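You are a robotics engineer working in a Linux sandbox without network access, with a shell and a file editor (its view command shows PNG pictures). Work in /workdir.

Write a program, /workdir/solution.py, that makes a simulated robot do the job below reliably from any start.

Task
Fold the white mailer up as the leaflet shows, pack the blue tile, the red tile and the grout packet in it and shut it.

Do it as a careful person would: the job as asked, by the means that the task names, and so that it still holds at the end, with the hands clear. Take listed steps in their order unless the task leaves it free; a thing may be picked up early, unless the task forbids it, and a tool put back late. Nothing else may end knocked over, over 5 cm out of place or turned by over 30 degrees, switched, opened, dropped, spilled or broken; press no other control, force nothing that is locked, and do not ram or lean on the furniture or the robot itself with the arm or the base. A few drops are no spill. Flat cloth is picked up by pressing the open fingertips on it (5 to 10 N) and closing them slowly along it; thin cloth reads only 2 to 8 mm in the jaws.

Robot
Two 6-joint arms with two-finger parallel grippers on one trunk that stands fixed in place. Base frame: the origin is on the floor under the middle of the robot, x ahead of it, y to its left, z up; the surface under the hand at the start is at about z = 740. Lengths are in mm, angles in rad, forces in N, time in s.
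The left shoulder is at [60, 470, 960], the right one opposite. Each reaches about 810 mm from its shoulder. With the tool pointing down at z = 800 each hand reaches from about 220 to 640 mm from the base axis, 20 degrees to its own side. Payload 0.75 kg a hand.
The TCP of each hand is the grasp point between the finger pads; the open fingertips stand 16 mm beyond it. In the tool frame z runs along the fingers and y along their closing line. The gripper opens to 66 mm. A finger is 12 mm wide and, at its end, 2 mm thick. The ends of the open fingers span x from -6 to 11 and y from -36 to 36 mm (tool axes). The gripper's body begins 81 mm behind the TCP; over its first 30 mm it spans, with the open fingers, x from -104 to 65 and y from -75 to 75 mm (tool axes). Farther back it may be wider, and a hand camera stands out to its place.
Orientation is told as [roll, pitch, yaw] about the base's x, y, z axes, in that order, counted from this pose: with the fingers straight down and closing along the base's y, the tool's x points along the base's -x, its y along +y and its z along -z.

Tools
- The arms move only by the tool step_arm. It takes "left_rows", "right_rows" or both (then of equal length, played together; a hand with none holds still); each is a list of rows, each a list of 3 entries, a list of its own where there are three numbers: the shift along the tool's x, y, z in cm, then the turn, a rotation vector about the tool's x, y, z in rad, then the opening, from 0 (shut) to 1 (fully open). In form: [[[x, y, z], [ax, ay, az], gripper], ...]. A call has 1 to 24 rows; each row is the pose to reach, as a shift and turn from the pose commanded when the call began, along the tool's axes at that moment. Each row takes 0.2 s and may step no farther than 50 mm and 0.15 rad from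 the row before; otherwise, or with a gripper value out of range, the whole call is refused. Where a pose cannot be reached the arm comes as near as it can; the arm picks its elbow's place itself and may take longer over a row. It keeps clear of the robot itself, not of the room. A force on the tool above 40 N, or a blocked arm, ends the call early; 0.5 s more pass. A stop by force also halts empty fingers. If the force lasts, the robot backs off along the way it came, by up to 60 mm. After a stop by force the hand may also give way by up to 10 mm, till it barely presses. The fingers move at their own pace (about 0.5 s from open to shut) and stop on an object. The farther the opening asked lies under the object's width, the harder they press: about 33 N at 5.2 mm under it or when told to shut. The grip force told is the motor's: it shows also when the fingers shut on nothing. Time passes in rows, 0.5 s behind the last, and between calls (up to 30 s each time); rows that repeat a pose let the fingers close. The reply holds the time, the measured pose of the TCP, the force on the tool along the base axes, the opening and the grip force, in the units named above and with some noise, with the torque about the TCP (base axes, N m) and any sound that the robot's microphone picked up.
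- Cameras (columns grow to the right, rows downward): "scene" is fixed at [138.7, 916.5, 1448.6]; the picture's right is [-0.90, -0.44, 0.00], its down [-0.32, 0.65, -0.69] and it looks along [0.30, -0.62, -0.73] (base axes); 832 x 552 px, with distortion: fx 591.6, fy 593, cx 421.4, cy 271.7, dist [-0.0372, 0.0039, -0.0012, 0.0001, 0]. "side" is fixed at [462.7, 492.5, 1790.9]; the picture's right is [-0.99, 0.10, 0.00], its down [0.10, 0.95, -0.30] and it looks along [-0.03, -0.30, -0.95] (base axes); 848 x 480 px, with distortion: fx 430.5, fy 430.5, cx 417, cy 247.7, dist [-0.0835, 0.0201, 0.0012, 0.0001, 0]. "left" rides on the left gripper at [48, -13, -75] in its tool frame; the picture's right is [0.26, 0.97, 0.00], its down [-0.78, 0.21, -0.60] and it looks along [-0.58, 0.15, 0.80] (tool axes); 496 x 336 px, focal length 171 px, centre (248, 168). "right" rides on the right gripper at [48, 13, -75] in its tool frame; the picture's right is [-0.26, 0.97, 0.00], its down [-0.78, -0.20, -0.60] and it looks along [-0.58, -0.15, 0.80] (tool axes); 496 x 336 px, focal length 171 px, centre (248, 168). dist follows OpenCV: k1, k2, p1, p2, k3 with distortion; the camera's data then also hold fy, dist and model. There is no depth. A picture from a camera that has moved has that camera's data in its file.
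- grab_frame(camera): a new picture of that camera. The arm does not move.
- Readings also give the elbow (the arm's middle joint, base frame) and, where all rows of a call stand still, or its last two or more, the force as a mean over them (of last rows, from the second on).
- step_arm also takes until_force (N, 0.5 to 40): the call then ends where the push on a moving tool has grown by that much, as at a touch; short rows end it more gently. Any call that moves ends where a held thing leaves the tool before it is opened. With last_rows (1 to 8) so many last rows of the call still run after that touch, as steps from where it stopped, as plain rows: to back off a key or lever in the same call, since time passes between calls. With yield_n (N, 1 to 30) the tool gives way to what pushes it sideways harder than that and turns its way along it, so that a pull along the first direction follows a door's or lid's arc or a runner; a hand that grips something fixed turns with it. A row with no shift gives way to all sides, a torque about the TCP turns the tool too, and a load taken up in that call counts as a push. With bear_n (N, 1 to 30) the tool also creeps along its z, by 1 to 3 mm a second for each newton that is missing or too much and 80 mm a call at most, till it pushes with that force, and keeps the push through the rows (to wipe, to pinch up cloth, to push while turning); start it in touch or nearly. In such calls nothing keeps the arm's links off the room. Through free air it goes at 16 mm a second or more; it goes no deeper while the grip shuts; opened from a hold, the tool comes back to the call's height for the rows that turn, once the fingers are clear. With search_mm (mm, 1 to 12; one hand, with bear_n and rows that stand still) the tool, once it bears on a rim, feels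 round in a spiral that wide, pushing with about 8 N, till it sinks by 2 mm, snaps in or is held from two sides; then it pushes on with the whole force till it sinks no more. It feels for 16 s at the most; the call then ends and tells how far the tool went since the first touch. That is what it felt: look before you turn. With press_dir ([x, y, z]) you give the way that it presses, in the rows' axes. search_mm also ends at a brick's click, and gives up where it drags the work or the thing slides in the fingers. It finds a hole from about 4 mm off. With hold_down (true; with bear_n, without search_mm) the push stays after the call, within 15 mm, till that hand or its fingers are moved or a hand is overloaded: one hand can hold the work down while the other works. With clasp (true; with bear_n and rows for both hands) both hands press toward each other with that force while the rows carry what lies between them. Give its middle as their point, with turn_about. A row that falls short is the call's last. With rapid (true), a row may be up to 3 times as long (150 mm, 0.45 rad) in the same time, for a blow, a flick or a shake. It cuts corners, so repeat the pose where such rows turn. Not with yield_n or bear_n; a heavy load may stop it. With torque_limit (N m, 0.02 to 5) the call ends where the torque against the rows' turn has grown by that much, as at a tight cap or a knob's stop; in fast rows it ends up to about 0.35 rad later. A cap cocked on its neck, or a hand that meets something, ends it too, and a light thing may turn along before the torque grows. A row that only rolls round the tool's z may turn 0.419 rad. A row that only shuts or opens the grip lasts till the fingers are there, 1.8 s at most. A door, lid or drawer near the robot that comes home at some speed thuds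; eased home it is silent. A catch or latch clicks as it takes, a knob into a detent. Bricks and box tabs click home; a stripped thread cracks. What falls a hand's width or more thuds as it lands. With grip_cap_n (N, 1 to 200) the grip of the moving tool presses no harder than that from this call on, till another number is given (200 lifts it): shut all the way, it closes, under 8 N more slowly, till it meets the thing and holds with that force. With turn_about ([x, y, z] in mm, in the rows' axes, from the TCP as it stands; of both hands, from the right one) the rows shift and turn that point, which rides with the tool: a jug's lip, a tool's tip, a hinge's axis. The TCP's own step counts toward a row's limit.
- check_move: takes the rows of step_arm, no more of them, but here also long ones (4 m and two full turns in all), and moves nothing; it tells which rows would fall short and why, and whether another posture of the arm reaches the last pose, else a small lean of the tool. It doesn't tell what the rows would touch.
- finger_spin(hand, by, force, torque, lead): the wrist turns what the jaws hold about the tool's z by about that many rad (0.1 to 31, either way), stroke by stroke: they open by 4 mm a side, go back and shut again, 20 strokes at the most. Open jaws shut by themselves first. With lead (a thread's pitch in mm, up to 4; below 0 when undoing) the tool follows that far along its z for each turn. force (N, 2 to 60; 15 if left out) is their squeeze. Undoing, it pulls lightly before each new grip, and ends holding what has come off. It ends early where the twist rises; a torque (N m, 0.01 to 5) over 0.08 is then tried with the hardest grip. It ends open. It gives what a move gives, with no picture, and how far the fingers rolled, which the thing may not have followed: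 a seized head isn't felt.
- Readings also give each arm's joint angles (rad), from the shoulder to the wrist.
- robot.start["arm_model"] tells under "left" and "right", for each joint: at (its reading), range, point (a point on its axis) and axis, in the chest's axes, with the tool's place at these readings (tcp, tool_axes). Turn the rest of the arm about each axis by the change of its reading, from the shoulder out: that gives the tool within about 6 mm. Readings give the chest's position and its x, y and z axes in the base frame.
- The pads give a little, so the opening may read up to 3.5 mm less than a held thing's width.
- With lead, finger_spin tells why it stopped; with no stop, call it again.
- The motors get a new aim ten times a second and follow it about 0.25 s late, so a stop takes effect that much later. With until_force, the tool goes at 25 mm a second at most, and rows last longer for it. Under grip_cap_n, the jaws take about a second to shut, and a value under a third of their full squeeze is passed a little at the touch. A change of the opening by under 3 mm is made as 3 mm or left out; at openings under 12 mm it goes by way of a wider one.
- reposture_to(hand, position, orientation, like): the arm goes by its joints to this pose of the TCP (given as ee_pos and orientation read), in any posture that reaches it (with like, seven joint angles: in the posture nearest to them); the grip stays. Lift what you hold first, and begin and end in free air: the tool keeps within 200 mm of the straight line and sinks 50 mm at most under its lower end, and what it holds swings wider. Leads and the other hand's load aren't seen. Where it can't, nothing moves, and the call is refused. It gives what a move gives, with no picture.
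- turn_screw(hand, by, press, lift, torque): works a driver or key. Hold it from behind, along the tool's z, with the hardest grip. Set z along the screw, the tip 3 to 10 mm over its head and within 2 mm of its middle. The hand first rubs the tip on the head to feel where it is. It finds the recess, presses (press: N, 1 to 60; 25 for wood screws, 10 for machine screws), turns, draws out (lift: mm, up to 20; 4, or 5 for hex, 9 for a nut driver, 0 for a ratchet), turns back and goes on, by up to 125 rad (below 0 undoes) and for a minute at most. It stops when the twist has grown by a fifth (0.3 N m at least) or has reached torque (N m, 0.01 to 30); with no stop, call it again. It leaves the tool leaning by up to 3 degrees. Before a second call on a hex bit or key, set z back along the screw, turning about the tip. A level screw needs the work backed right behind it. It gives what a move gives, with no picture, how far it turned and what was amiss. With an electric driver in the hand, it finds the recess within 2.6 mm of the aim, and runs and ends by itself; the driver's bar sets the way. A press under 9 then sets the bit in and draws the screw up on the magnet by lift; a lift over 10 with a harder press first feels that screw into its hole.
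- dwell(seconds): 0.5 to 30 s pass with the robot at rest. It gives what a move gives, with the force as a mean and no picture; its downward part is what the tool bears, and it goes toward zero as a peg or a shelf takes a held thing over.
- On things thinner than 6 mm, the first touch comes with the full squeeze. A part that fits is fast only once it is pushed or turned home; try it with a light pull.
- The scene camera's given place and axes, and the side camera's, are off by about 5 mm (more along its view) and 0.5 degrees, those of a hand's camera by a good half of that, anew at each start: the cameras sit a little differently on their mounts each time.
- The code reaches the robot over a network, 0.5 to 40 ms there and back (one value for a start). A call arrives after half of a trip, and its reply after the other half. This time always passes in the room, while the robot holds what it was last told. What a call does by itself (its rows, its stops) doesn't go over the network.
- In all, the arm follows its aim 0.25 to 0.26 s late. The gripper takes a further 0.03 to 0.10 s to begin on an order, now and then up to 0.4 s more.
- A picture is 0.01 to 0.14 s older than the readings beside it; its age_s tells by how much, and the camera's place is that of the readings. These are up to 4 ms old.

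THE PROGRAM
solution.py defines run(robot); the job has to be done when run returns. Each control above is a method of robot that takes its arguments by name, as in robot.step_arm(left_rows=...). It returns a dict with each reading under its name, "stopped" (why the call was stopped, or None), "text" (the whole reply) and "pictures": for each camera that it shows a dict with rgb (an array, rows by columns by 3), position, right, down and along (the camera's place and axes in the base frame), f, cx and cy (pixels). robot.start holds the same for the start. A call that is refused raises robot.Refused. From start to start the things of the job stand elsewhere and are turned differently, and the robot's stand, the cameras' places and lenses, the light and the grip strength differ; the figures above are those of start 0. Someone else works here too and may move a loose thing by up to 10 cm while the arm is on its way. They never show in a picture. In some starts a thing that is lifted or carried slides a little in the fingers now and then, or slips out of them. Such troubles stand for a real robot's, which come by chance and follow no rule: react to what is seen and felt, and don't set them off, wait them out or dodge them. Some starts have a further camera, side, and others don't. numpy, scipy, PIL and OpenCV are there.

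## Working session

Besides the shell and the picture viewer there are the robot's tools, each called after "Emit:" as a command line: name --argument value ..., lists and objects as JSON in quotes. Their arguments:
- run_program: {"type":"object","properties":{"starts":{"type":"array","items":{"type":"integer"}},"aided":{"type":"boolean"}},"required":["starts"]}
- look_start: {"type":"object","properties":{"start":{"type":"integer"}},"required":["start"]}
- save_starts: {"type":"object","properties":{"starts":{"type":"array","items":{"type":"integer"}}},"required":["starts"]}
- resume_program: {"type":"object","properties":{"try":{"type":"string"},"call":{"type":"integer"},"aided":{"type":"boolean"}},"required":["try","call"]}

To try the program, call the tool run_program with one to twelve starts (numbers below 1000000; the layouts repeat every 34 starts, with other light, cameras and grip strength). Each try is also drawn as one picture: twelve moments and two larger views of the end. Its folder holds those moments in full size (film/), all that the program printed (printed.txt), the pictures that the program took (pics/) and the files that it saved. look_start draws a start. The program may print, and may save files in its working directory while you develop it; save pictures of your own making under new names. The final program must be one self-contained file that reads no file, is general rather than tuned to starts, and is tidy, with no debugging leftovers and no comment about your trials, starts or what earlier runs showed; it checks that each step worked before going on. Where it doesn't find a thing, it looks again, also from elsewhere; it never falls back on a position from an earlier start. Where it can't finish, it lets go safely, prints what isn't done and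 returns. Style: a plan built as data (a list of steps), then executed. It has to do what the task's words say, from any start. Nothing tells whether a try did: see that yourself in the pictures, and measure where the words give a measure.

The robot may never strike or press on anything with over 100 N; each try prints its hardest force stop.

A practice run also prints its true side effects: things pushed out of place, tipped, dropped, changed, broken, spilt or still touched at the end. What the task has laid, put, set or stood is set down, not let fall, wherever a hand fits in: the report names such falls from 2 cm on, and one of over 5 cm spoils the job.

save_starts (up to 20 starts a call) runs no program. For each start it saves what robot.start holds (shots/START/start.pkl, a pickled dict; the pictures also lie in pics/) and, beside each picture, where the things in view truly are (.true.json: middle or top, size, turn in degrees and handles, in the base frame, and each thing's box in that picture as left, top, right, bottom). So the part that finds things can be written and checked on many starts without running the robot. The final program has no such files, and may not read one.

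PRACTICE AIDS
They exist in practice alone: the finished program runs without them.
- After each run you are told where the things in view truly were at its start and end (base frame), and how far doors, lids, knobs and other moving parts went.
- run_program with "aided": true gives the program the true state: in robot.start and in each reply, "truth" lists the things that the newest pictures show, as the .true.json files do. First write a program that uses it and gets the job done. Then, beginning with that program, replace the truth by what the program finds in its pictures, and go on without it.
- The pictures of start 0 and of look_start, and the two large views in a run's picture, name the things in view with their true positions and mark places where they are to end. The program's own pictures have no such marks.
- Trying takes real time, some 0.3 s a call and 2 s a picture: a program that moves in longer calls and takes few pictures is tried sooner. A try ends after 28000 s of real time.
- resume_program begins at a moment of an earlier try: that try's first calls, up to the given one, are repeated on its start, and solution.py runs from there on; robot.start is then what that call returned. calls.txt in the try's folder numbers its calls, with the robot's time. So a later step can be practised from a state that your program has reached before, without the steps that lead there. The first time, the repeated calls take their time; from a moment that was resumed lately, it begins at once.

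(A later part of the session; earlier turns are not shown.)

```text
truly, at the start (base frame, mm): white mailer middle [448.0, 349.0, 741.0], turned -77.0 degrees; blue tile middle [400.0, 31.0, 757.0], turned 176.0 degrees; white mailer inside top [452.0, 350.0, 742.0], turned -77.0 degrees; red tile middle [391.0, -54.0, 757.0], turned 176.0 degrees; grout packet middle [383.0, -138.0, 758.0], turned 171.0 degrees; white mailer left outer wall middle [418.0, 476.0, 741.0], turned to -0.0 degrees (shut 90.0, open 0.0); white mailer left front ear middle [329.0, 446.0, 741.0], turned to -0.0 degrees (shut 90.0, open 0.0); white mailer left wall top middle [410.0, 511.0, 741.0], turned to 0.0 degrees (shut 90.0, open 0.0); white mailer front wall middle [356.0, 328.0, 741.0], turned to 0.0 degrees (shut 90.0, open 0.0); white mailer left inner wall middle [402.0, 546.0, 741.0], turned to 0.0 degrees (shut 90.0, open 0.0); white mailer left back ear middle [511.0, 488.0, 741.0], turned to 0.0 degrees (shut 90.0, open 0.0); white mailer back wall middle [540.0, 371.0, 741.0], turned to -0.0 degrees (shut 90.0, open 0.0); white mailer right front ear middle [385.0, 210.0, 741.0], turned to -0.0 degrees (shut 90.0, open 0.0); white mailer right outer wall middle [478.0, 223.0, 741.0], turned to 0.0 degrees (shut 90.0, open 0.0); white mailer left lid wing middle [607.0, 503.0, 741.0], turned to 0.0 degrees (shut 90.0, open 0.0); sample board middle [391.0, -54.0, 744.0], turned 174.0 degrees
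truly, at the end (base frame, mm): white mailer left wall top middle [363.0, 357.0, 809.0], turned to 87.8 degrees (shut 90.0, open 0.0); white mailer left outer wall middle [363.0, 359.0, 775.0], turned to 89.6 degrees (shut 90.0, open 0.0); white mailer left lid wing middle [362.0, 351.0, 781.0], turned to 88.4 degrees (shut 90.0, open 0.0); white mailer left inner wall middle [363.0, 354.0, 776.0], turned to 92.3 degrees (shut 90.0, open 0.0); white mailer lid middle [359.0, 263.0, 807.0], turned to 90.8 degrees (shut 90.0, open 0.0); white mailer front wall middle [298.0, 265.0, 775.0], turned to 89.2 degrees (shut 90.0, open 0.0); white mailer tuck flap middle [300.0, 265.0, 774.0], turned to 88.8 degrees (shut 90.0, open 0.0); white mailer back wall middle [420.0, 261.0, 775.0], turned to 91.1 degrees (shut 90.0, open 0.0); sample board middle [392.0, -54.0, 744.0], turned 174.0 degrees; white mailer right wall top middle [356.0, 169.0, 809.0], turned to 86.8 degrees (shut 90.0, open 0.0); white mailer right lid wing middle [355.0, 175.0, 781.0], turned to 89.2 degrees (shut 90.0, open 0.0); white mailer right inner wall middle [356.0, 172.0, 776.0], turned to 92.5 degrees (shut 90.0, open 0.0); white mailer right outer wall middle [356.0, 167.0, 775.0], turned to 89.6 degrees (shut 90.0, open 0.0)
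truly, parts that move: white mailer left outer wall turns from 90 (shut) to 0 (open) degrees: -0 at the start, -0.1 to 108.1 on the way, 89.6 at the end; white mailer left front ear turns from 90 (shut) to 0 (open) degrees: -0 at the start, -0 to 144.8 on the way, 89.6 at the end; white mailer left wall top turns from 90 (shut) to 0 (open) degrees: 0 at the start, -0.4 to 103.7 on the way, 87.8 at the end; white mailer front wall turns from 90 (shut) to 0 (open) degrees: 0 at the start, -0.7 to 91.7 on the way, 89.2 at the end; white mailer left inner wall turns from 90 (shut) to 0 (open) degrees: 0 at the start, 0 to 110 on the way, 92.3 at the end; white mailer left back ear turns from 90 (shut) to 0 (open) degrees: 0 at the start, 0 to 144.4 on the way, 89.6 at the end; white mailer back wall turns from 90 (shut) to 0 (open) degrees: -0 at the start, -0.1 to 91.1 on the way, 91.1 at the end; white mailer right front ear turns from 90 (shut) to 0 (open) degrees: -0 at the start, -0 to 145.1 on the way, 89.5 at the end
Could not pack the blue tile: stopped in row 4 (left hand): the held thing left the tool; the commanded pose is now the measured one

start 8007: the program ran to its end; ended at 873 s after 532 calls; force stops 0; side effects: none; picture: runs/086_start8007/film.png
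truly, at the start (base frame, mm): white mailer middle [381.0, 207.0, 741.0], turned -56.0 degrees; blue tile middle [520.0, -135.0, 757.0], turned 67.0 degrees; white mailer inside top [384.0, 210.0, 742.0], turned -56.0 degrees; red tile middle [443.0, -99.0, 757.0], turned 67.0 degrees; grout packet middle [366.0, -63.0, 758.0], turned 62.0 degrees; white mailer front wall middle [303.0, 154.0, 741.0], turned to 0.0 degrees (shut 90.0, open 0.0); white mailer back wall middle [460.0, 261.0, 741.0], turned to -0.0 degrees (shut 90.0, open 0.0); white mailer left outer wall middle [308.0, 315.0, 741.0], turned to -0.0 degrees (shut 90.0, open 0.0); white mailer left front ear middle [236.0, 255.0, 741.0], turned to -0.0 degrees (shut 90.0, open 0.0); white mailer right outer wall middle [454.0, 100.0, 741.0], turned to 0.0 degrees (shut 90.0, open 0.0); white mailer right front ear middle [371.0, 55.0, 741.0], turned to -0.0 degrees (shut 90.0, open 0.0); white mailer left back ear middle [391.0, 360.0, 741.0], turned to 0.0 degrees (shut 90.0, open 0.0); white mailer left wall top middle [288.0, 345.0, 741.0], turned to 0.0 degrees (shut 90.0, open 0.0); sample board middle [443.0, -99.0, 744.0], turned 65.0 degrees; white mailer right back ear middle [526.0, 160.0, 741.0], turned to 0.0 degrees (shut 90.0, open 0.0); white mailer right wall top middle [474.0, 70.0, 741.0], turned to 0.0 degrees (shut 90.0, open 0.0)
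truly, at the end (base frame, mm): white mailer left wall top middle [377.0, 368.0, 809.0], turned to 87.9 degrees (shut 90.0, open 0.0); white mailer left front ear middle [343.0, 371.0, 774.0], turned to 89.6 degrees (shut 90.0, open 0.0); white mailer left outer wall middle [378.0, 371.0, 775.0], turned to 89.6 degrees (shut 90.0, open 0.0); white mailer left lid wing middle [376.0, 363.0, 781.0], turned to 88.7 degrees (shut 90.0, open 0.0); white mailer left inner wall middle [377.0, 366.0, 776.0], turned to 92.0 degrees (shut 90.0, open 0.0); white mailer lid middle [370.0, 275.0, 807.0], turned to 90.8 degrees (shut 90.0, open 0.0); white mailer front wall middle [309.0, 279.0, 775.0], turned to 89.2 degrees (shut 90.0, open 0.0); white mailer tuck flap middle [311.0, 279.0, 774.0], turned to 88.8 degrees (shut 90.0, open 0.0); white mailer back wall middle [430.0, 270.0, 775.0], turned to 91.1 degrees (shut 90.0, open 0.0); sample board middle [443.0, -99.0, 744.0], turned 65.0 degrees; white mailer right wall top middle [363.0, 181.0, 809.0], turned to 86.6 degrees (shut 90.0, open 0.0); white mailer right inner wall middle [363.0, 184.0, 776.0], turned to 92.8 degrees (shut 90.0, open 0.0); white mailer right outer wall middle [363.0, 179.0, 775.0], turned to 89.6 degrees (shut 90.0, open 0.0)
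truly, parts that move: white mailer front wall turns from 90 (shut) to 0 (open) degrees: 0 at the start, 0 to 91.7 on the way, 89.2 at the end; white mailer back wall turns from 90 (shut) to 0 (open) degrees: -0 at the start, -0.1 to 91.1 on the way, 91.1 at the end; white mailer left outer wall turns from 90 (shut) to 0 (open) degrees: -0 at the start, -0.9 to 103.8 on the way, 89.6 at the end; white mailer left front ear turns from 90 (shut) to 0 (open) degrees: -0 at the start, -0 to 143.9 on the way, 89.6 at the end; white mailer right outer wall turns from 90 (shut) to 0 (open) degrees: 0 at the start, -2.3 to 90.3 on the way, 89.6 at the end; white mailer right front ear turns from 90 (shut) to 0 (open) degrees: -0 at the start, -0 to 143.4 on the way, 89.5 at the end; white mailer left back ear turns from 90 (shut) to 0 (open) degrees: 0 at the start, 0 to 143.9 on the way, 89.6 at the end; white mailer left wall top turns from 90 (shut) to 0 (open) degrees: 0 at the start, -0.3 to 103.9 on the way, 87.9 at the end

start 8008: the program ran to its end; ended at 964 s after 592 calls; force stops 0; side effects: none; picture: runs/086_start8008/film.png
truly, at the start (base frame, mm): white mailer middle [367.0, 383.0, 741.0], turned -113.0 degrees; blue tile middle [343.0, 83.0, 757.0], turned -162.0 degrees; white mailer inside top [370.0, 381.0, 742.0], turned -113.0 degrees; red tile middle [366.0, 1.0, 757.0], turned -162.0 degrees; grout packet middle [390.0, -81.0, 758.0], turned -167.0 degrees; sample board middle [366.0, 1.0, 744.0], turned -164.0 degrees; white mailer right inner wall middle [287.0, 197.0, 741.0], turned to 0.0 degrees (shut 90.0, open 0.0); white mailer right wall top middle [301.0, 230.0, 741.0], turned to 0.0 degrees (shut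 90.0, open 0.0); white mailer right outer wall middle [315.0, 263.0, 741.0], turned to 0.0 degrees (shut 90.0, open 0.0); white mailer right back ear middle [405.0, 235.0, 741.0], turned to 0.0 degrees (shut 90.0, open 0.0); white mailer front wall middle [280.0, 420.0, 741.0], turned to 0.0 degrees (shut 90.0, open 0.0); white mailer right lid wing middle [497.0, 203.0, 741.0], turned to 0.0 degrees (shut 90.0, open 0.0); white mailer right front ear middle [233.0, 309.0, 741.0], turned to -0.0 degrees (shut 90.0, open 0.0); white mailer back wall middle [454.0, 345.0, 741.0], turned to -0.0 degrees (shut 90.0, open 0.0); white mailer left outer wall middle [418.0, 502.0, 741.0], turned to -0.0 degrees (shut 90.0, open 0.0); white mailer left front ear middle [329.0, 530.0, 741.0], turned to -0.0 degrees (shut 90.0, open 0.0)
truly, at the end (base frame, mm): white mailer left wall top middle [364.0, 367.0, 809.0], turned to 88.3 degrees (shut 90.0, open 0.0); white mailer left outer wall middle [364.0, 369.0, 775.0], turned to 89.6 degrees (shut 90.0, open 0.0); white mailer left lid wing middle [363.0, 362.0, 781.0], turned to 88.4 degrees (shut 90.0, open 0.0); white mailer left inner wall middle [364.0, 365.0, 776.0], turned to 91.8 degrees (shut 90.0, open 0.0); white mailer lid middle [365.0, 273.0, 807.0], turned to 90.8 degrees (shut 90.0, open 0.0); white mailer front wall middle [303.0, 273.0, 775.0], turned to 89.2 degrees (shut 90.0, open 0.0); white mailer tuck flap middle [305.0, 273.0, 774.0], turned to 88.8 degrees (shut 90.0, open 0.0); white mailer back wall middle [425.0, 274.0, 775.0], turned to 91.1 degrees (shut 90.0, open 0.0); sample board middle [368.0, -2.0, 744.0], turned -164.0 degrees; white mailer right wall top middle [366.0, 180.0, 809.0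], turned to 87.0 degrees (shut 90.0, open 0.0); white mailer right lid wing middle [365.0, 185.0, 781.0], turned to 89.2 degrees (shut 90.0, open 0.0); white mailer right inner wall middle [366.0, 182.0, 776.0], turned to 92.4 degrees (shut 90.0, open 0.0); white mailer right outer wall middle [366.0, 177.0, 775.0], turned to 89.6 degrees (shut 90.0, open 0.0)
truly, parts that move: white mailer right inner wall turns from 90 (shut) to 0 (open) degrees: 0 at the start, 0 to 104 on the way, 92.4 at the end; white mailer right wall top turns from 90 (shut) to 0 (open) degrees: 0 at the start, -0.2 to 89.3 on the way, 87 at the end; white mailer right outer wall turns from 90 (shut) to 0 (open) degrees: 0 at the start, -2 to 90.3 on the way, 89.6 at the end; white mailer right back ear turns from 90 (shut) to 0 (open) degrees: 0 at the start, 0 to 143.4 on the way, 89.5 at the end; white mailer front wall turns from 90 (shut) to 0 (open) degrees: 0 at the start, -0.2 to 91.7 on the way, 89.2 at the end; white mailer right lid wing turns from 90 (shut) to 0 (open) degrees: 0 at the start, 0 to 92.3 on the way, 89.2 at the end; white mailer right front ear turns from 90 (shut) to 0 (open) degrees: -0 at the start, -0 to 144.3 on the way, 89.5 at the end; white mailer back wall turns from 90 (shut) to 0 (open) degrees: -0 at the start, -0.1 to 91.1 on the way, 91.1 at the end
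Could not pack the red tile: stopped in row 12 (left hand): the held thing left the tool; the commanded pose is now the measured one

start 8009: the program ran to its end; ended at 854 s after 521 calls; force stops 0; side effects: none; picture: runs/086_start8009/film.png
truly, at the start (base frame, mm): white mailer middle [453.0, 278.0, 741.0], turned -54.0 degrees; blue tile middle [387.0, -181.0, 757.0], turned -82.0 degrees; white mailer inside top [457.0, 281.0, 742.0], turned -54.0 degrees; red tile middle [472.0, -173.0, 757.0], turned -82.0 degrees; grout packet middle [556.0, -164.0, 758.0], turned -87.0 degrees; white mailer front wall middle [377.0, 223.0, 741.0], turned to 0.0 degrees (shut 90.0, open 0.0); white mailer right front ear middle [448.0, 126.0, 741.0], turned to -0.0 degrees (shut 90.0, open 0.0); white mailer right outer wall middle [529.0, 173.0, 741.0], turned to 0.0 degrees (shut 90.0, open 0.0); white mailer back wall middle [531.0, 334.0, 741.0], turned to -0.0 degrees (shut 90.0, open 0.0); white mailer right wall top middle [551.0, 144.0, 741.0], turned to 0.0 degrees (shut 90.0, open 0.0); white mailer left front ear middle [307.0, 322.0, 741.0], turned to -0.0 degrees (shut 90.0, open 0.0); white mailer left outer wall middle [377.0, 384.0, 741.0], turned to -0.0 degrees (shut 90.0, open 0.0); sample board middle [472.0, -173.0, 744.0], turned -84.0 degrees; white mailer right back ear middle [600.0, 235.0, 741.0], turned to 0.0 degrees (shut 90.0, open 0.0); white mailer right inner wall middle [571.0, 114.0, 741.0], turned to 0.0 degrees (shut 90.0, open 0.0); white mailer left wall top middle [356.0, 413.0, 741.0], turned to 0.0 degrees (shut 90.0, open 0.0)
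truly, at the end (base frame, mm): white mailer left wall top middle [357.0, 359.0, 809.0], turned to 88.3 degrees (shut 90.0, open 0.0); white mailer left outer wall middle [357.0, 362.0, 775.0], turned to 89.6 degrees (shut 90.0, open 0.0); white mailer left lid wing middle [357.0, 354.0, 781.0], turned to 88.4 degrees (shut 90.0, open 0.0); white mailer left inner wall middle [357.0, 357.0, 776.0], turned to 91.8 degrees (shut 90.0, open 0.0); sample board middle [472.0, -173.0, 744.0], turned -84.0 degrees; white mailer lid middle [360.0, 266.0, 807.0], turned to 90.8 degrees (shut 90.0, open 0.0); white mailer front wall middle [298.0, 264.0, 775.0], turned to 89.2 degrees (shut 90.0, open 0.0); white mailer tuck flap middle [300.0, 264.0, 774.0], turned to 88.8 degrees (shut 90.0, open 0.0); white mailer back wall middle [420.0, 267.0, 775.0], turned to 91.1 degrees (shut 90.0, open 0.0); white mailer right wall top middle [362.0, 172.0, 809.0], turned to 87.8 degrees (shut 90.0, open 0.0); white mailer right inner wall middle [362.0, 174.0, 776.0], turned to 92.0 degrees (shut 90.0, open 0.0)
truly, parts that move: white mailer front wall turns from 90 (shut) to 0 (open) degrees: 0 at the start, -0.7 to 91.7 on the way, 89.2 at the end; white mailer right front ear turns from 90 (shut) to 0 (open) degrees: -0 at the start, -0 to 144.6 on the way, 89.5 at the end; white mailer right outer wall turns from 90 (shut) to 0 (open) degrees: 0 at the start, -2.3 to 90.3 on the way, 89.6 at the end; white mailer back wall turns from 90 (shut) to 0 (open) degrees: -0 at the start, -0.1 to 91.1 on the way, 91.1 at the end; white mailer right wall top turns from 90 (shut) to 0 (open) degrees: 0 at the start, -0.3 to 100.6 on the way, 87.8 at the end; white mailer left front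 ear turns from 90 (shut) to 0 (open) degrees: -0 at the start, -0 to 144.4 on the way, 89.6 at the end; white mailer left outer wall turns from 90 (shut) to 0 (open) degrees: -0 at the start, -0 to 102.7 on the way, 89.6 at the end; white mailer right back ear turns from 90 (shut) to 0 (open) degrees: 0 at the start, 0 to 144.4 on the way, 89.5 at the end

start 8010: the program ran to its end; ended at 883 s after 521 calls; force stops 0; side effects: none; picture: runs/086_start8010/film.png
truly, at the start (base frame, mm): white mailer middle [400.0, 218.0, 741.0], turned -62.0 degrees; blue tile middle [470.0, -253.0, 757.0], turned -61.0 degrees; white mailer inside top [403.0, 219.0, 742.0], turned -62.0 degrees; red tile middle [545.0, -214.0, 757.0], turned -61.0 degrees; grout packet middle [621.0, -175.0, 758.0], turned -66.0 degrees; white mailer front wall middle [316.0, 173.0, 741.0], turned to 0.0 degrees (shut 90.0, open 0.0); white mailer right front ear middle [373.0, 67.0, 741.0], turned to -0.0 degrees (shut 90.0, open 0.0); white mailer left front ear middle [261.0, 281.0, 741.0], turned to -0.0 degrees (shut 90.0, open 0.0); sample board middle [545.0, -214.0, 744.0], turned -63.0 degrees; white mailer right outer wall middle [460.0, 103.0, 741.0], turned to 0.0 degrees (shut 90.0, open 0.0); white mailer right inner wall middle [494.0, 39.0, 741.0], turned to 0.0 degrees (shut 90.0, open 0.0); white mailer right wall top middle [477.0, 70.0, 741.0], turned to 0.0 degrees (shut 90.0, open 0.0); white mailer left outer wall middle [339.0, 332.0, 741.0], turned to -0.0 degrees (shut 90.0, open 0.0); white mailer back wall middle [484.0, 262.0, 741.0], turned to -0.0 degrees (shut 90.0, open 0.0); white mailer left wall top middle [322.0, 365.0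, 741.0], turned to 0.0 degrees (shut 90.0, open 0.0); white mailer right back ear middle [539.0, 154.0, 741.0], turned to 0.0 degrees (shut 90.0, open 0.0)
truly, at the end (base frame, mm): white mailer left wall top middle [362.0, 371.0, 809.0], turned to 87.5 degrees (shut 90.0, open 0.0); white mailer left outer wall middle [362.0, 373.0, 775.0], turned to 89.6 degrees (shut 90.0, open 0.0); white mailer left lid wing middle [361.0, 365.0, 781.0], turned to 89.1 degrees (shut 90.0, open 0.0); white mailer left inner wall middle [362.0, 368.0, 776.0], turned to 91.9 degrees (shut 90.0, open 0.0); white mailer lid middle [360.0, 277.0, 807.0], turned to 90.8 degrees (shut 90.0, open 0.0); white mailer front wall middle [299.0, 278.0, 775.0], turned to 89.2 degrees (shut 90.0, open 0.0); white mailer tuck flap middle [301.0, 278.0, 774.0], turned to 88.8 degrees (shut 90.0, open 0.0); white mailer back wall middle [421.0, 276.0, 775.0], turned to 91.1 degrees (shut 90.0, open 0.0); sample board middle [545.0, -214.0, 744.0], turned -63.0 degrees; white mailer right wall top middle [359.0, 183.0, 809.0], turned to 87.7 degrees (shut 90.0, open 0.0); white mailer right lid wing middle [358.0, 189.0, 781.0], turned to 88.6 degrees (shut 90.0, open 0.0); white mailer right outer wall middle [359.0, 181.0, 775.0], turned to 89.6 degrees (shut 90.0, open 0.0)
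truly, parts that move: white mailer front wall turns from 90 (shut) to 0 (open) degrees: 0 at the start, 0 to 91.7 on the way, 89.2 at the end; white mailer right front ear turns from 90 (shut) to 0 (open) degrees: -0 at the start, -0 to 143.3 on the way, 89.5 at the end; white mailer left front ear turns from 90 (shut) to 0 (open) degrees: -0 at the start, -0 to 145.5 on the way, 89.6 at the end; white mailer right outer wall turns from 90 (shut) to 0 (open) degrees: 0 at the start, -2.6 to 90.3 on the way, 89.6 at the end; white mailer right inner wall turns from 90 (shut) to 0 (open) degrees: 0 at the start, 0 to 109 on the way, 92.2 at the end; white mailer right wall top turns from 90 (shut) to 0 (open) degrees: 0 at the start, -0.3 to 100.7 on the way, 87.7 at the end; white mailer left outer wall turns from 90 (shut) to 0 (open) degrees: -0 at the start, -0 to 104.6 on the way, 89.6 at the end; white mailer back wall turns from 90 (shut) to 0 (open) degrees: -0 at the start, -0.2 to 91.3 on the way, 91.1 at the end

start 8011: the program ran to its end; ended at 855 s after 510 calls; force stops 0; side effects: none; picture: runs/086_start8011/film.png
truly, at the start (base frame, mm): white mailer middle [341.0, 223.0, 741.0], turned -127.0 degrees; blue tile middle [502.0, -246.0, 757.0], turned -14.0 degrees; white mailer inside top [344.0, 220.0, 742.0], turned -127.0 degrees; red tile middle [525.0, -164.0, 757.0], turned -14.0 degrees; grout packet middle [548.0, -82.0, 758.0], turned -19.0 degrees; white mailer right outer wall middle [262.0, 119.0, 741.0], turned to 0.0 degrees (shut 90.0, open 0.0); white mailer right back ear middle [342.0, 70.0, 741.0], turned to 0.0 degrees (shut 90.0, open 0.0); white mailer right wall top middle [240.0, 91.0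, 741.0], turned to 0.0 degrees (shut 90.0, open 0.0); white mailer back wall middle [416.0, 165.0, 741.0], turned to -0.0 degrees (shut 90.0, open 0.0); white mailer right inner wall middle [218.0, 62.0, 741.0], turned to 0.0 degrees (shut 90.0, open 0.0); white mailer right front ear middle [193.0, 183.0, 741.0], turned to -0.0 degrees (shut 90.0, open 0.0); white mailer front wall middle [266.0, 280.0, 741.0], turned to 0.0 degrees (shut 90.0, open 0.0); white mailer right lid wing middle [423.0, 17.0, 741.0], turned to 0.0 degrees (shut 90.0, open 0.0); white mailer lid middle [491.0, 108.0, 741.0], turned to 0.0 degrees (shut 90.0, open 0.0); white mailer left back ear middle [488.0, 262.0, 741.0], turned to 0.0 degrees (shut 90.0, open 0.0); white mailer left outer wall middle [420.0, 326.0, 741.0], turned to -0.0 degrees (shut 90.0, open 0.0)
truly, at the end (base frame, mm): white mailer left wall top middle [362.0, 366.0, 809.0], turned to 87.6 degrees (shut 90.0, open 0.0); white mailer left outer wall middle [363.0, 368.0, 775.0], turned to 89.6 degrees (shut 90.0, open 0.0); white mailer left lid wing middle [361.0, 360.0, 781.0], turned to 88.9 degrees (shut 90.0, open 0.0); white mailer left inner wall middle [362.0, 363.0, 776.0], turned to 92.0 degrees (shut 90.0, open 0.0); white mailer lid middle [357.0, 273.0, 807.0], turned to 90.8 degrees (shut 90.0, open 0.0); white mailer front wall middle [296.0, 276.0, 775.0], turned to 89.2 degrees (shut 90.0, open 0.0); white mailer tuck flap middle [298.0, 276.0, 774.0], turned to 88.8 degrees (shut 90.0, open 0.0); white mailer back wall middle [417.0, 269.0, 775.0], turned to 91.1 degrees (shut 90.0, open 0.0); sample board middle [525.0, -165.0, 744.0], turned -16.0 degrees; white mailer right wall top middle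 [351.0, 179.0, 809.0], turned to 88.4 degrees (shut 90.0, open 0.0); white mailer right inner wall middle [352.0, 182.0, 776.0], turned to 90.9 degrees (shut 90.0, open 0.0)
truly, parts that move: white mailer right outer wall turns from 90 (shut) to 0 (open) degrees: 0 at the start, -2.3 to 90.3 on the way, 89.6 at the end; white mailer right back ear turns from 90 (shut) to 0 (open) degrees: 0 at the start, 0 to 143.6 on the way, 89.5 at the end; white mailer right wall top turns from 90 (shut) to 0 (open) degrees: 0 at the start, -0.3 to 102.5 on the way, 88.4 at the end; white mailer back wall turns from 90 (shut) to 0 (open) degrees: -0 at the start, -0.1 to 91.1 on the way, 91.1 at the end; white mailer right inner wall turns from 90 (shut) to 0 (open) degrees: 0 at the start, -0.1 to 101.1 on the way, 90.9 at the end; white mailer right front ear turns from 90 (shut) to 0 (open) degrees: -0 at the start, -0 to 143.4 on the way, 89.5 at the end; white mailer front wall turns from 90 (shut) to 0 (open) degrees: 0 at the start, -0.2 to 91.7 on the way, 89.2 at the end; white mailer right lid wing turns from 90 (shut) to 0 (open) degrees: 0 at the start, -1.3 to 94.8 on the way, 89.2 at the end
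```

```bash
cd /workdir; for s in 8003 8006 8008; do cat runs/086_start$s/printed.txt; done
```

```text
Could not press the lid shut: it did not come out as it should
Could not pack the blue tile: stopped in row 4 (left hand): the held thing left the tool; the commanded pose is now the measured one
Could not pack the red tile: stopped in row 12 (left hand): the held thing left the tool; the commanded pose is now the measured one
```

View /workdir/runs/086_start8008/film.png

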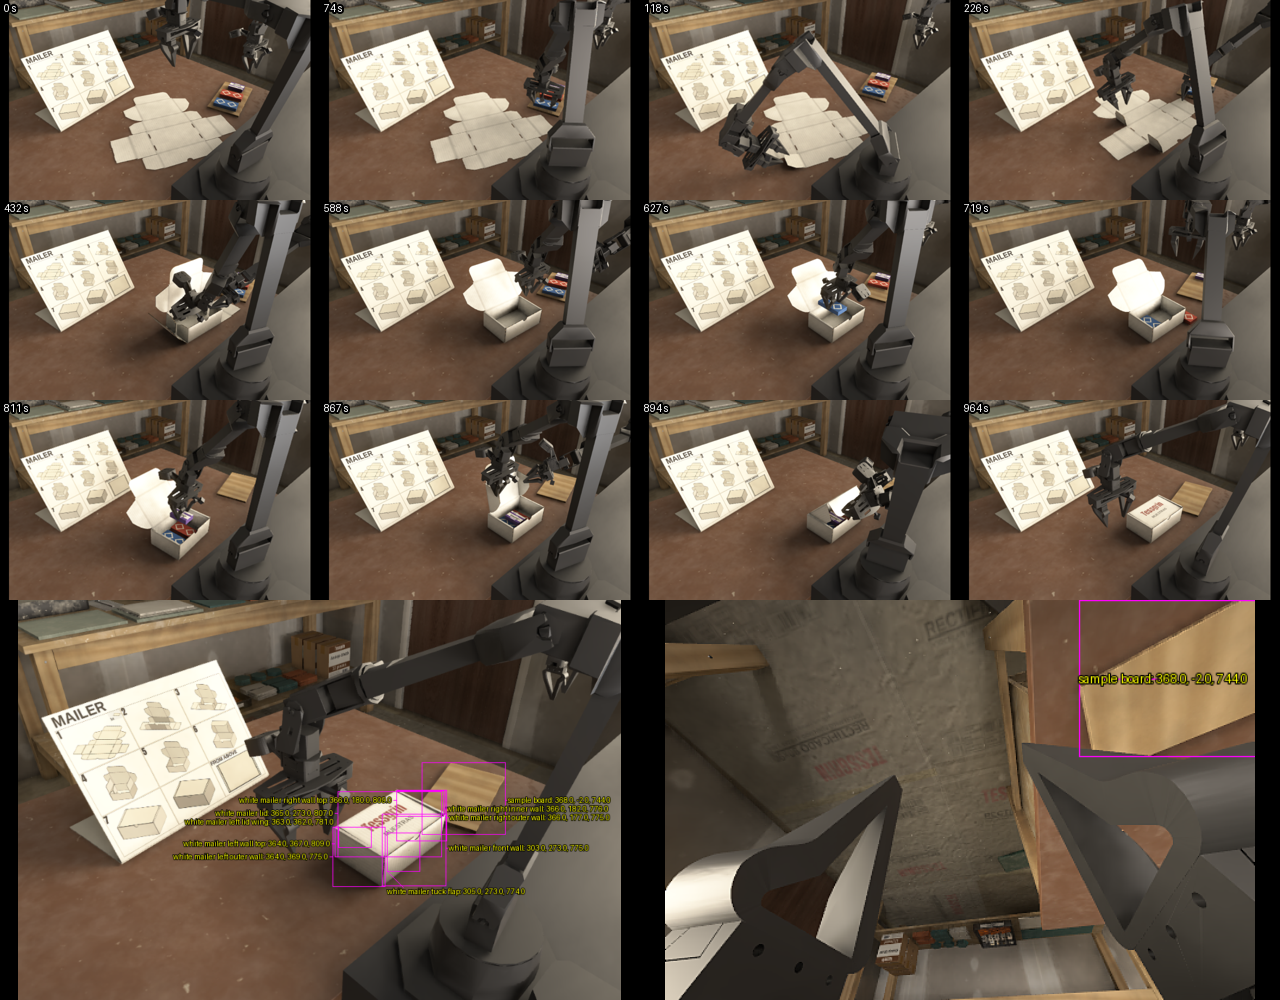

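```bash
cd /workdir; cat > dev/ends.py <<'E'
# ends.py RUN : packed box (last scene picture before the wings) and the end view of every try -> view/ends.png
import glob,cv2,numpy as np,os,sys
T=[]
for d in sorted(glob.glob(f'/workdir/runs/{sys.argv[1]}_start*')):
    end=cv2.imread(sorted(glob.glob(d+'/film/*.png'))[-1]); h,w=end.shape[:2]
    end=cv2.resize(end[int(.3*h):int(.85*h),int(.4*w):int(.8*w)],(300,270))
    best=None
    for f in sorted(glob.glob(d+'/pics/*_left.png'))[-14:]:
        im=cv2.imread(f); s=cv2.cvtColor(im,cv2.COLOR_BGR2HSV)
        n=((s[...,0]>100)&(s[...,0]<145)&(s[...,1]>90)&(s[...,2]>50)).sum()
        if best is None or n>0.6*best[0]: best=(max(n,best[0] if best else 0),im)
    t=np.hstack([cv2.resize(best[1][:270,90:400],(200,270)),end])
    cv2.putText(t,d[-4:],(5,20),0,0.7,(0,255,255),2); T.append(t)
while len(T)%3: T.append(T[0]*0)
cv2.imwrite('/workdir/view/ends.png',np.vstack([np.hstack(T[i:i+3]) for i in range(0,len(T),3)]))
E
python3 dev/ends.py 086
```

```text
(no output)
```

View /workdir/view/ends.png

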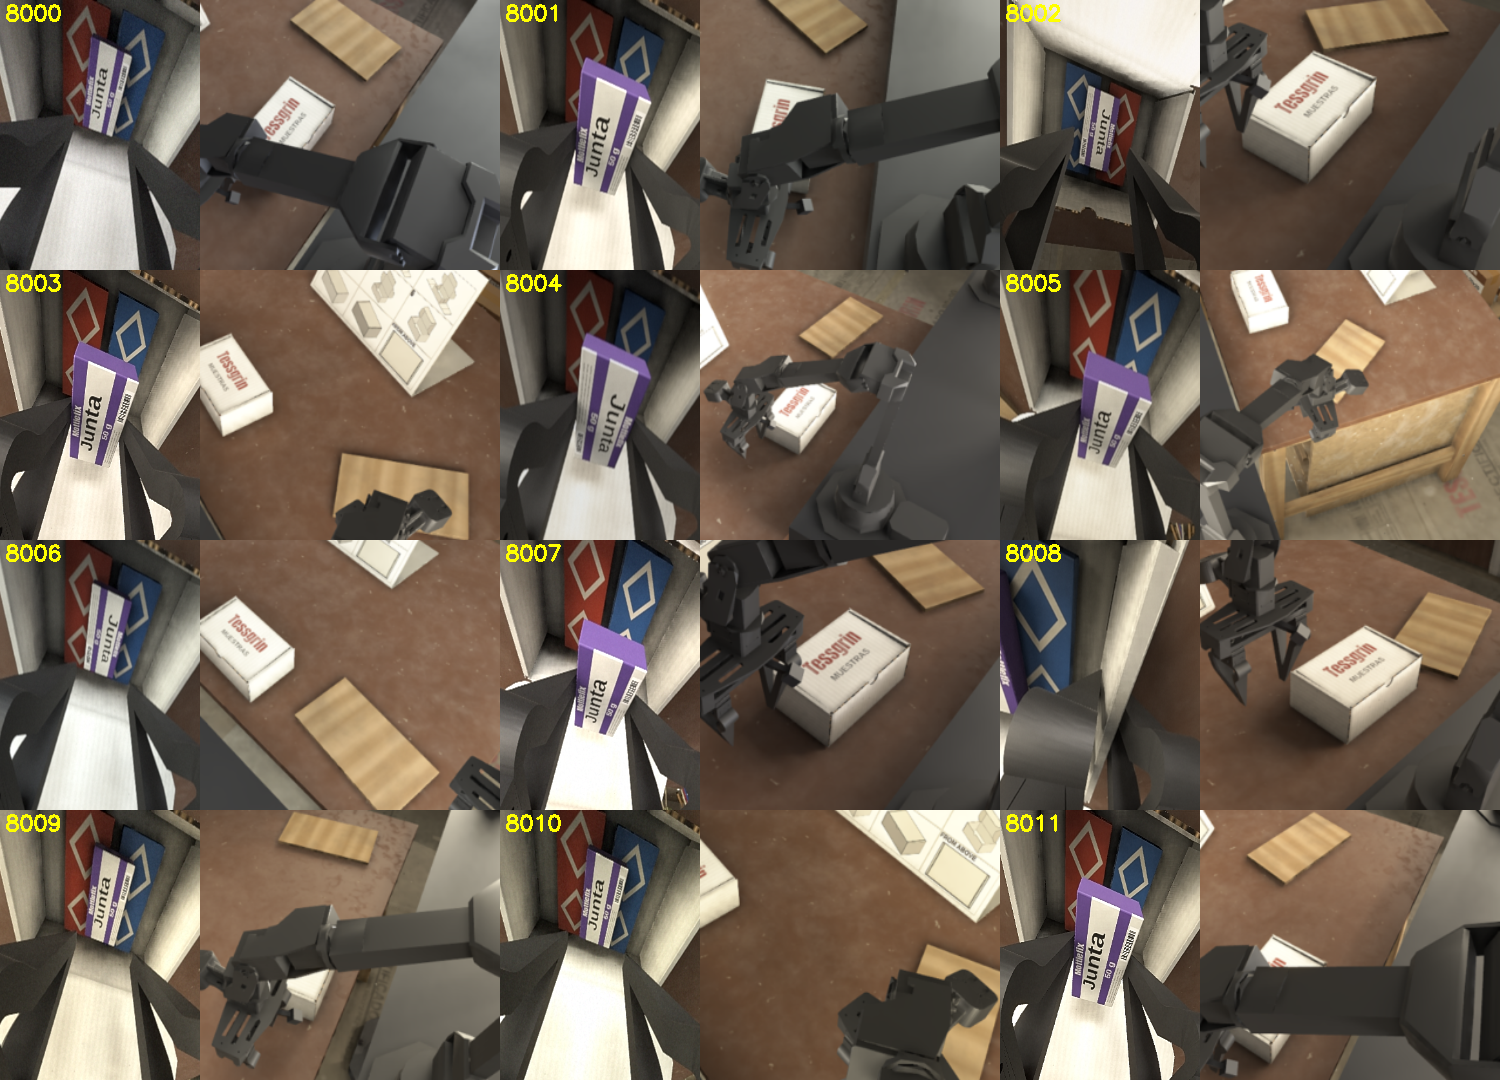

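Emit:
run_program --starts '[8012,8013,8014,8015,8016,8017,8018,8019,8020,8021,8022,8023]'

```text
start 8012: the program ran to its end; ended at 825 s after 523 calls; force stops 1, the hardest at 40 N; side effects: none; picture: runs/087_start8012/film.png
truly, at the start (base frame, mm): white mailer middle [335.0, 269.0, 741.0], turned -62.0 degrees; blue tile middle [506.0, -31.0, 757.0], turned 97.0 degrees; white mailer inside top [339.0, 271.0, 742.0], turned -62.0 degrees; red tile middle [421.0, -38.0, 757.0], turned 97.0 degrees; grout packet middle [337.0, -45.0, 758.0], turned 92.0 degrees; white mailer back wall middle [420.0, 313.0, 741.0], turned to -0.0 degrees (shut 90.0, open 0.0); white mailer right back ear middle [474.0, 206.0, 741.0], turned to 0.0 degrees (shut 90.0, open 0.0); white mailer right front ear middle [309.0, 119.0, 741.0], turned to -0.0 degrees (shut 90.0, open 0.0); sample board middle [421.0, -38.0, 744.0], turned 95.0 degrees; white mailer right outer wall middle [396.0, 154.0, 741.0], turned to 0.0 degrees (shut 90.0, open 0.0); white mailer lid middle [503.0, 357.0, 741.0], turned to 0.0 degrees (shut 90.0, open 0.0); white mailer left back ear middle [362.0, 420.0, 741.0], turned to 0.0 degrees (shut 90.0, open 0.0); white mailer front wall middle [252.0, 225.0, 741.0], turned to 0.0 degrees (shut 90.0, open 0.0); white mailer left outer wall middle [275.0, 384.0, 741.0], turned to -0.0 degrees (shut 90.0, open 0.0); white mailer right wall top middle [412.0, 122.0, 741.0], turned to 0.0 degrees (shut 90.0, open 0.0); white mailer right lid wing middle [557.0, 257.0, 741.0], turned to 0.0 degrees (shut 90.0, open 0.0)
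truly, at the end (base frame, mm): white mailer left wall top middle [362.0, 362.0, 809.0], turned to 88.2 degrees (shut 90.0, open 0.0); white mailer left outer wall middle [362.0, 364.0, 775.0], turned to 89.6 degrees (shut 90.0, open 0.0); white mailer left inner wall middle [362.0, 359.0, 776.0], turned to 91.9 degrees (shut 90.0, open 0.0); white mailer lid middle [361.0, 268.0, 807.0], turned to 90.8 degrees (shut 90.0, open 0.0); white mailer front wall middle [300.0, 268.0, 775.0], turned to 89.2 degrees (shut 90.0, open 0.0); white mailer tuck flap middle [302.0, 268.0, 774.0], turned to 88.8 degrees (shut 90.0, open 0.0); white mailer back wall middle [422.0, 268.0, 775.0], turned to 91.1 degrees (shut 90.0, open 0.0); sample board middle [422.0, -41.0, 744.0], turned 96.0 degrees; white mailer right wall top middle [361.0, 174.0, 809.0], turned to 87.4 degrees (shut 90.0, open 0.0); white mailer right lid wing middle [360.0, 180.0, 781.0], turned to 89.2 degrees (shut 90.0, open 0.0); white mailer right inner wall middle [361.0, 177.0, 776.0], turned to 92.0 degrees (shut 90.0, open 0.0)
truly, parts that move: white mailer back wall turns from 90 (shut) to 0 (open) degrees: -0 at the start, -0 to 91.1 on the way, 91.1 at the end; white mailer right back ear turns from 90 (shut) to 0 (open) degrees: 0 at the start, 0 to 143.7 on the way, 89.6 at the end; white mailer right front ear turns from 90 (shut) to 0 (open) degrees: -0 at the start, -0 to 145.3 on the way, 89.5 at the end; white mailer right outer wall turns from 90 (shut) to 0 (open) degrees: 0 at the start, -1.2 to 90.3 on the way, 89.6 at the end; white mailer lid turns from 90 (shut) to 0 (open) degrees: 0 at the start, -78.6 to 90.9 on the way, 90.8 at the end; white mailer left back ear turns from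 90 (shut) to 0 (open) degrees: 0 at the start, 0 to 144.7 on the way, 89.5 at the end; white mailer front wall turns from 90 (shut) to 0 (open) degrees: 0 at the start, 0 to 91.7 on the way, 89.2 at the end; white mailer left outer wall turns from 90 (shut) to 0 (open) degrees: -0 at the start, -0.1 to 109.4 on the way, 89.6 at the end
Could not pack the red tile: stopped in row 1 (left hand): the force on the tool passed its limit at 40 N (the readings are from after the stop); the commanded pose is now the measured one

start 8013: the program ran to its end; ended at 881 s after 533 calls; force stops 0; side effects: none; picture: runs/087_start8013/film.png
truly, at the start (base frame, mm): white mailer middle [338.0, 276.0, 741.0], turned -72.0 degrees; blue tile middle [501.0, -22.0, 757.0], turned 168.0 degrees; white mailer inside top [342.0, 278.0, 742.0], turned -72.0 degrees; red tile middle [480.0, -104.0, 757.0], turned 168.0 degrees; grout packet middle [460.0, -187.0, 758.0], turned 163.0 degrees; white mailer back wall middle [428.0, 306.0, 741.0], turned to -0.0 degrees (shut 90.0, open 0.0); white mailer right outer wall middle [379.0, 153.0, 741.0], turned to 0.0 degrees (shut 90.0, open 0.0); white mailer right back ear middle [464.0, 191.0, 741.0], turned to 0.0 degrees (shut 90.0, open 0.0); white mailer front wall middle [248.0, 247.0, 741.0], turned to 0.0 degrees (shut 90.0, open 0.0); white mailer left outer wall middle [297.0, 400.0, 741.0], turned to -0.0 degrees (shut 90.0, open 0.0); white mailer left back ear middle [389.0, 420.0, 741.0], turned to 0.0 degrees (shut 90.0, open 0.0); white mailer right wall top middle [390.0, 118.0, 741.0], turned to 0.0 degrees (shut 90.0, open 0.0); white mailer lid middle [517.0, 336.0, 741.0], turned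 to 0.0 degrees (shut 90.0, open 0.0); white mailer right front ear middle [287.0, 133.0, 741.0], turned to -0.0 degrees (shut 90.0, open 0.0); white mailer right lid wing middle [554.0, 228.0, 741.0], turned to 0.0 degrees (shut 90.0, open 0.0); white mailer left wall top middle [286.0, 434.0, 741.0], turned to 0.0 degrees (shut 90.0, open 0.0)
truly, at the end (base frame, mm): white mailer left wall top middle [357.0, 364.0, 809.0], turned to 88.6 degrees (shut 90.0, open 0.0); white mailer left outer wall middle [357.0, 366.0, 775.0], turned to 89.6 degrees (shut 90.0, open 0.0); white mailer left lid wing middle [356.0, 358.0, 781.0], turned to 88.4 degrees (shut 90.0, open 0.0); white mailer left inner wall middle [357.0, 361.0, 776.0], turned to 91.5 degrees (shut 90.0, open 0.0); white mailer lid middle [356.0, 270.0, 807.0], turned to 90.8 degrees (shut 90.0, open 0.0); white mailer front wall middle [294.0, 271.0, 775.0], turned to 89.2 degrees (shut 90.0, open 0.0); white mailer tuck flap middle [296.0, 271.0, 774.0], turned to 88.8 degrees (shut 90.0, open 0.0); white mailer back wall middle [416.0, 270.0, 775.0], turned to 91.1 degrees (shut 90.0, open 0.0); sample board middle [480.0, -104.0, 744.0], turned 166.0 degrees; white mailer right wall top middle [355.0, 176.0, 809.0], turned to 87.1 degrees (shut 90.0, open 0.0); white mailer right lid wing middle [354.0, 182.0, 781.0], turned to 88.9 degrees (shut 90.0, open 0.0); white mailer right inner wall middle [355.0, 179.0, 776.0], turned to 92.6 degrees (shut 90.0, open 0.0); white mailer right outer wall middle [355.0, 174.0, 775.0], turned to 89.6 degrees (shut 90.0, open 0.0)
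truly, parts that move: white mailer back wall turns from 90 (shut) to 0 (open) degrees: -0 at the start, -0.1 to 91.3 on the way, 91.1 at the end; white mailer right outer wall turns from 90 (shut) to 0 (open) degrees: 0 at the start, -3.4 to 90.3 on the way, 89.6 at the end; white mailer right back ear turns from 90 (shut) to 0 (open) degrees: 0 at the start, 0 to 143.2 on the way, 89.5 at the end; white mailer front wall turns from 90 (shut) to 0 (open) degrees: 0 at the start, -0.1 to 91.8 on the way, 89.2 at the end; white mailer left outer wall turns from 90 (shut) to 0 (open) degrees: -0 at the start, -0 to 114.7 on the way, 89.6 at the end; white mailer left back ear turns from 90 (shut) to 0 (open) degrees: 0 at the start, 0 to 142.7 on the way, 89.6 at the end; white mailer right wall top turns from 90 (shut) to 0 (open) degrees: 0 at the start, -0.3 to 100.8 on the way, 87.1 at the end; white mailer lid turns from 90 (shut) to 0 (open) degrees: 0 at the start, -73.7 to 90.9 on the way, 90.8 at the end

start 8014: the program ran to its end; ended at 866 s after 518 calls; force stops 0; side effects: none; picture: runs/087_start8014/film.png
truly, at the start (base frame, mm): white mailer middle [377.0, 331.0, 741.0], turned -60.0 degrees; blue tile middle [551.0, -97.0, 757.0], turned 75.0 degrees; white mailer inside top [380.0, 333.0, 742.0], turned -60.0 degrees; red tile middle [470.0, -72.0, 757.0], turned 75.0 degrees; grout packet middle [389.0, -47.0, 758.0], turned 70.0 degrees; white mailer back wall middle [459.0, 379.0, 741.0], turned to -0.0 degrees (shut 90.0, open 0.0); white mailer right back ear middle [519.0, 274.0, 741.0], turned to 0.0 degrees (shut 90.0, open 0.0); white mailer lid middle [540.0, 426.0, 741.0], turned to 0.0 degrees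 (shut 90.0, open 0.0); white mailer right lid wing middle [598.0, 329.0, 741.0], turned to 0.0 degrees (shut 90.0, open 0.0); white mailer right outer wall middle [442.0, 219.0, 741.0], turned to 0.0 degrees (shut 90.0, open 0.0); white mailer right wall top middle [461.0, 188.0, 741.0], turned to 0.0 degrees (shut 90.0, open 0.0); white mailer left back ear middle [397.0, 483.0, 741.0], turned to 0.0 degrees (shut 90.0, open 0.0); sample board middle [470.0, -72.0, 744.0], turned 73.0 degrees; white mailer left lid wing middle [484.0, 525.0, 741.0], turned to 0.0 degrees (shut 90.0, open 0.0); white mailer tuck flap middle [619.0, 472.0, 741.0], turned to -0.0 degrees (shut 90.0, open 0.0); white mailer right inner wall middle [479.0, 157.0, 741.0], turned to 0.0 degrees (shut 90.0, open 0.0)
truly, at the end (base frame, mm): white mailer left wall top middle [365.0, 361.0, 809.0], turned to 89.6 degrees (shut 90.0, open 0.0); white mailer left outer wall middle [365.0, 363.0, 775.0], turned to 89.6 degrees (shut 90.0, open 0.0); white mailer left inner wall middle [365.0, 358.0, 776.0], turned to 90.5 degrees (shut 90.0, open 0.0); white mailer lid middle [365.0, 267.0, 807.0], turned to 90.8 degrees (shut 90.0, open 0.0); white mailer front wall middle [304.0, 267.0, 775.0], turned to 89.2 degrees (shut 90.0, open 0.0); sample board middle [470.0, -72.0, 744.0], turned 73.0 degrees; white mailer right wall top middle [365.0, 173.0, 809.0], turned to 87.8 degrees (shut 90.0, open 0.0); white mailer right lid wing middle [365.0, 179.0, 781.0], turned to 89.2 degrees (shut 90.0, open 0.0); white mailer right inner wall middle [365.0, 176.0, 776.0], turned to 91.6 degrees (shut 90.0, open 0.0); white mailer right outer wall middle [365.0, 171.0, 775.0], turned to 89.6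 degrees (shut 90.0, open 0.0)
truly, parts that move: white mailer back wall turns from 90 (shut) to 0 (open) degrees: -0 at the start, -0.1 to 91.1 on the way, 91.1 at the end; white mailer right back ear turns from 90 (shut) to 0 (open) degrees: 0 at the start, 0 to 143 on the way, 89.5 at the end; white mailer lid turns from 90 (shut) to 0 (open) degrees: 0 at the start, -73.1 to 90.9 on the way, 90.8 at the end; white mailer right lid wing turns from 90 (shut) to 0 (open) degrees: 0 at the start, 0 to 92.4 on the way, 89.2 at the end; white mailer right outer wall turns from 90 (shut) to 0 (open) degrees: 0 at the start, -1.9 to 90.3 on the way, 89.6 at the end; white mailer right wall top turns from 90 (shut) to 0 (open) degrees: 0 at the start, -0.2 to 95.9 on the way, 87.8 at the end; white mailer left back ear turns from 90 (shut) to 0 (open) degrees: 0 at the start, 0 to 144.5 on the way, 89.6 at the end; white mailer left lid wing turns from 90 (shut) to 0 (open) degrees: 0 at the start, 0 to 92.8 on the way, 88.4 at the end
Could not press the lid shut: it did not come out as it should

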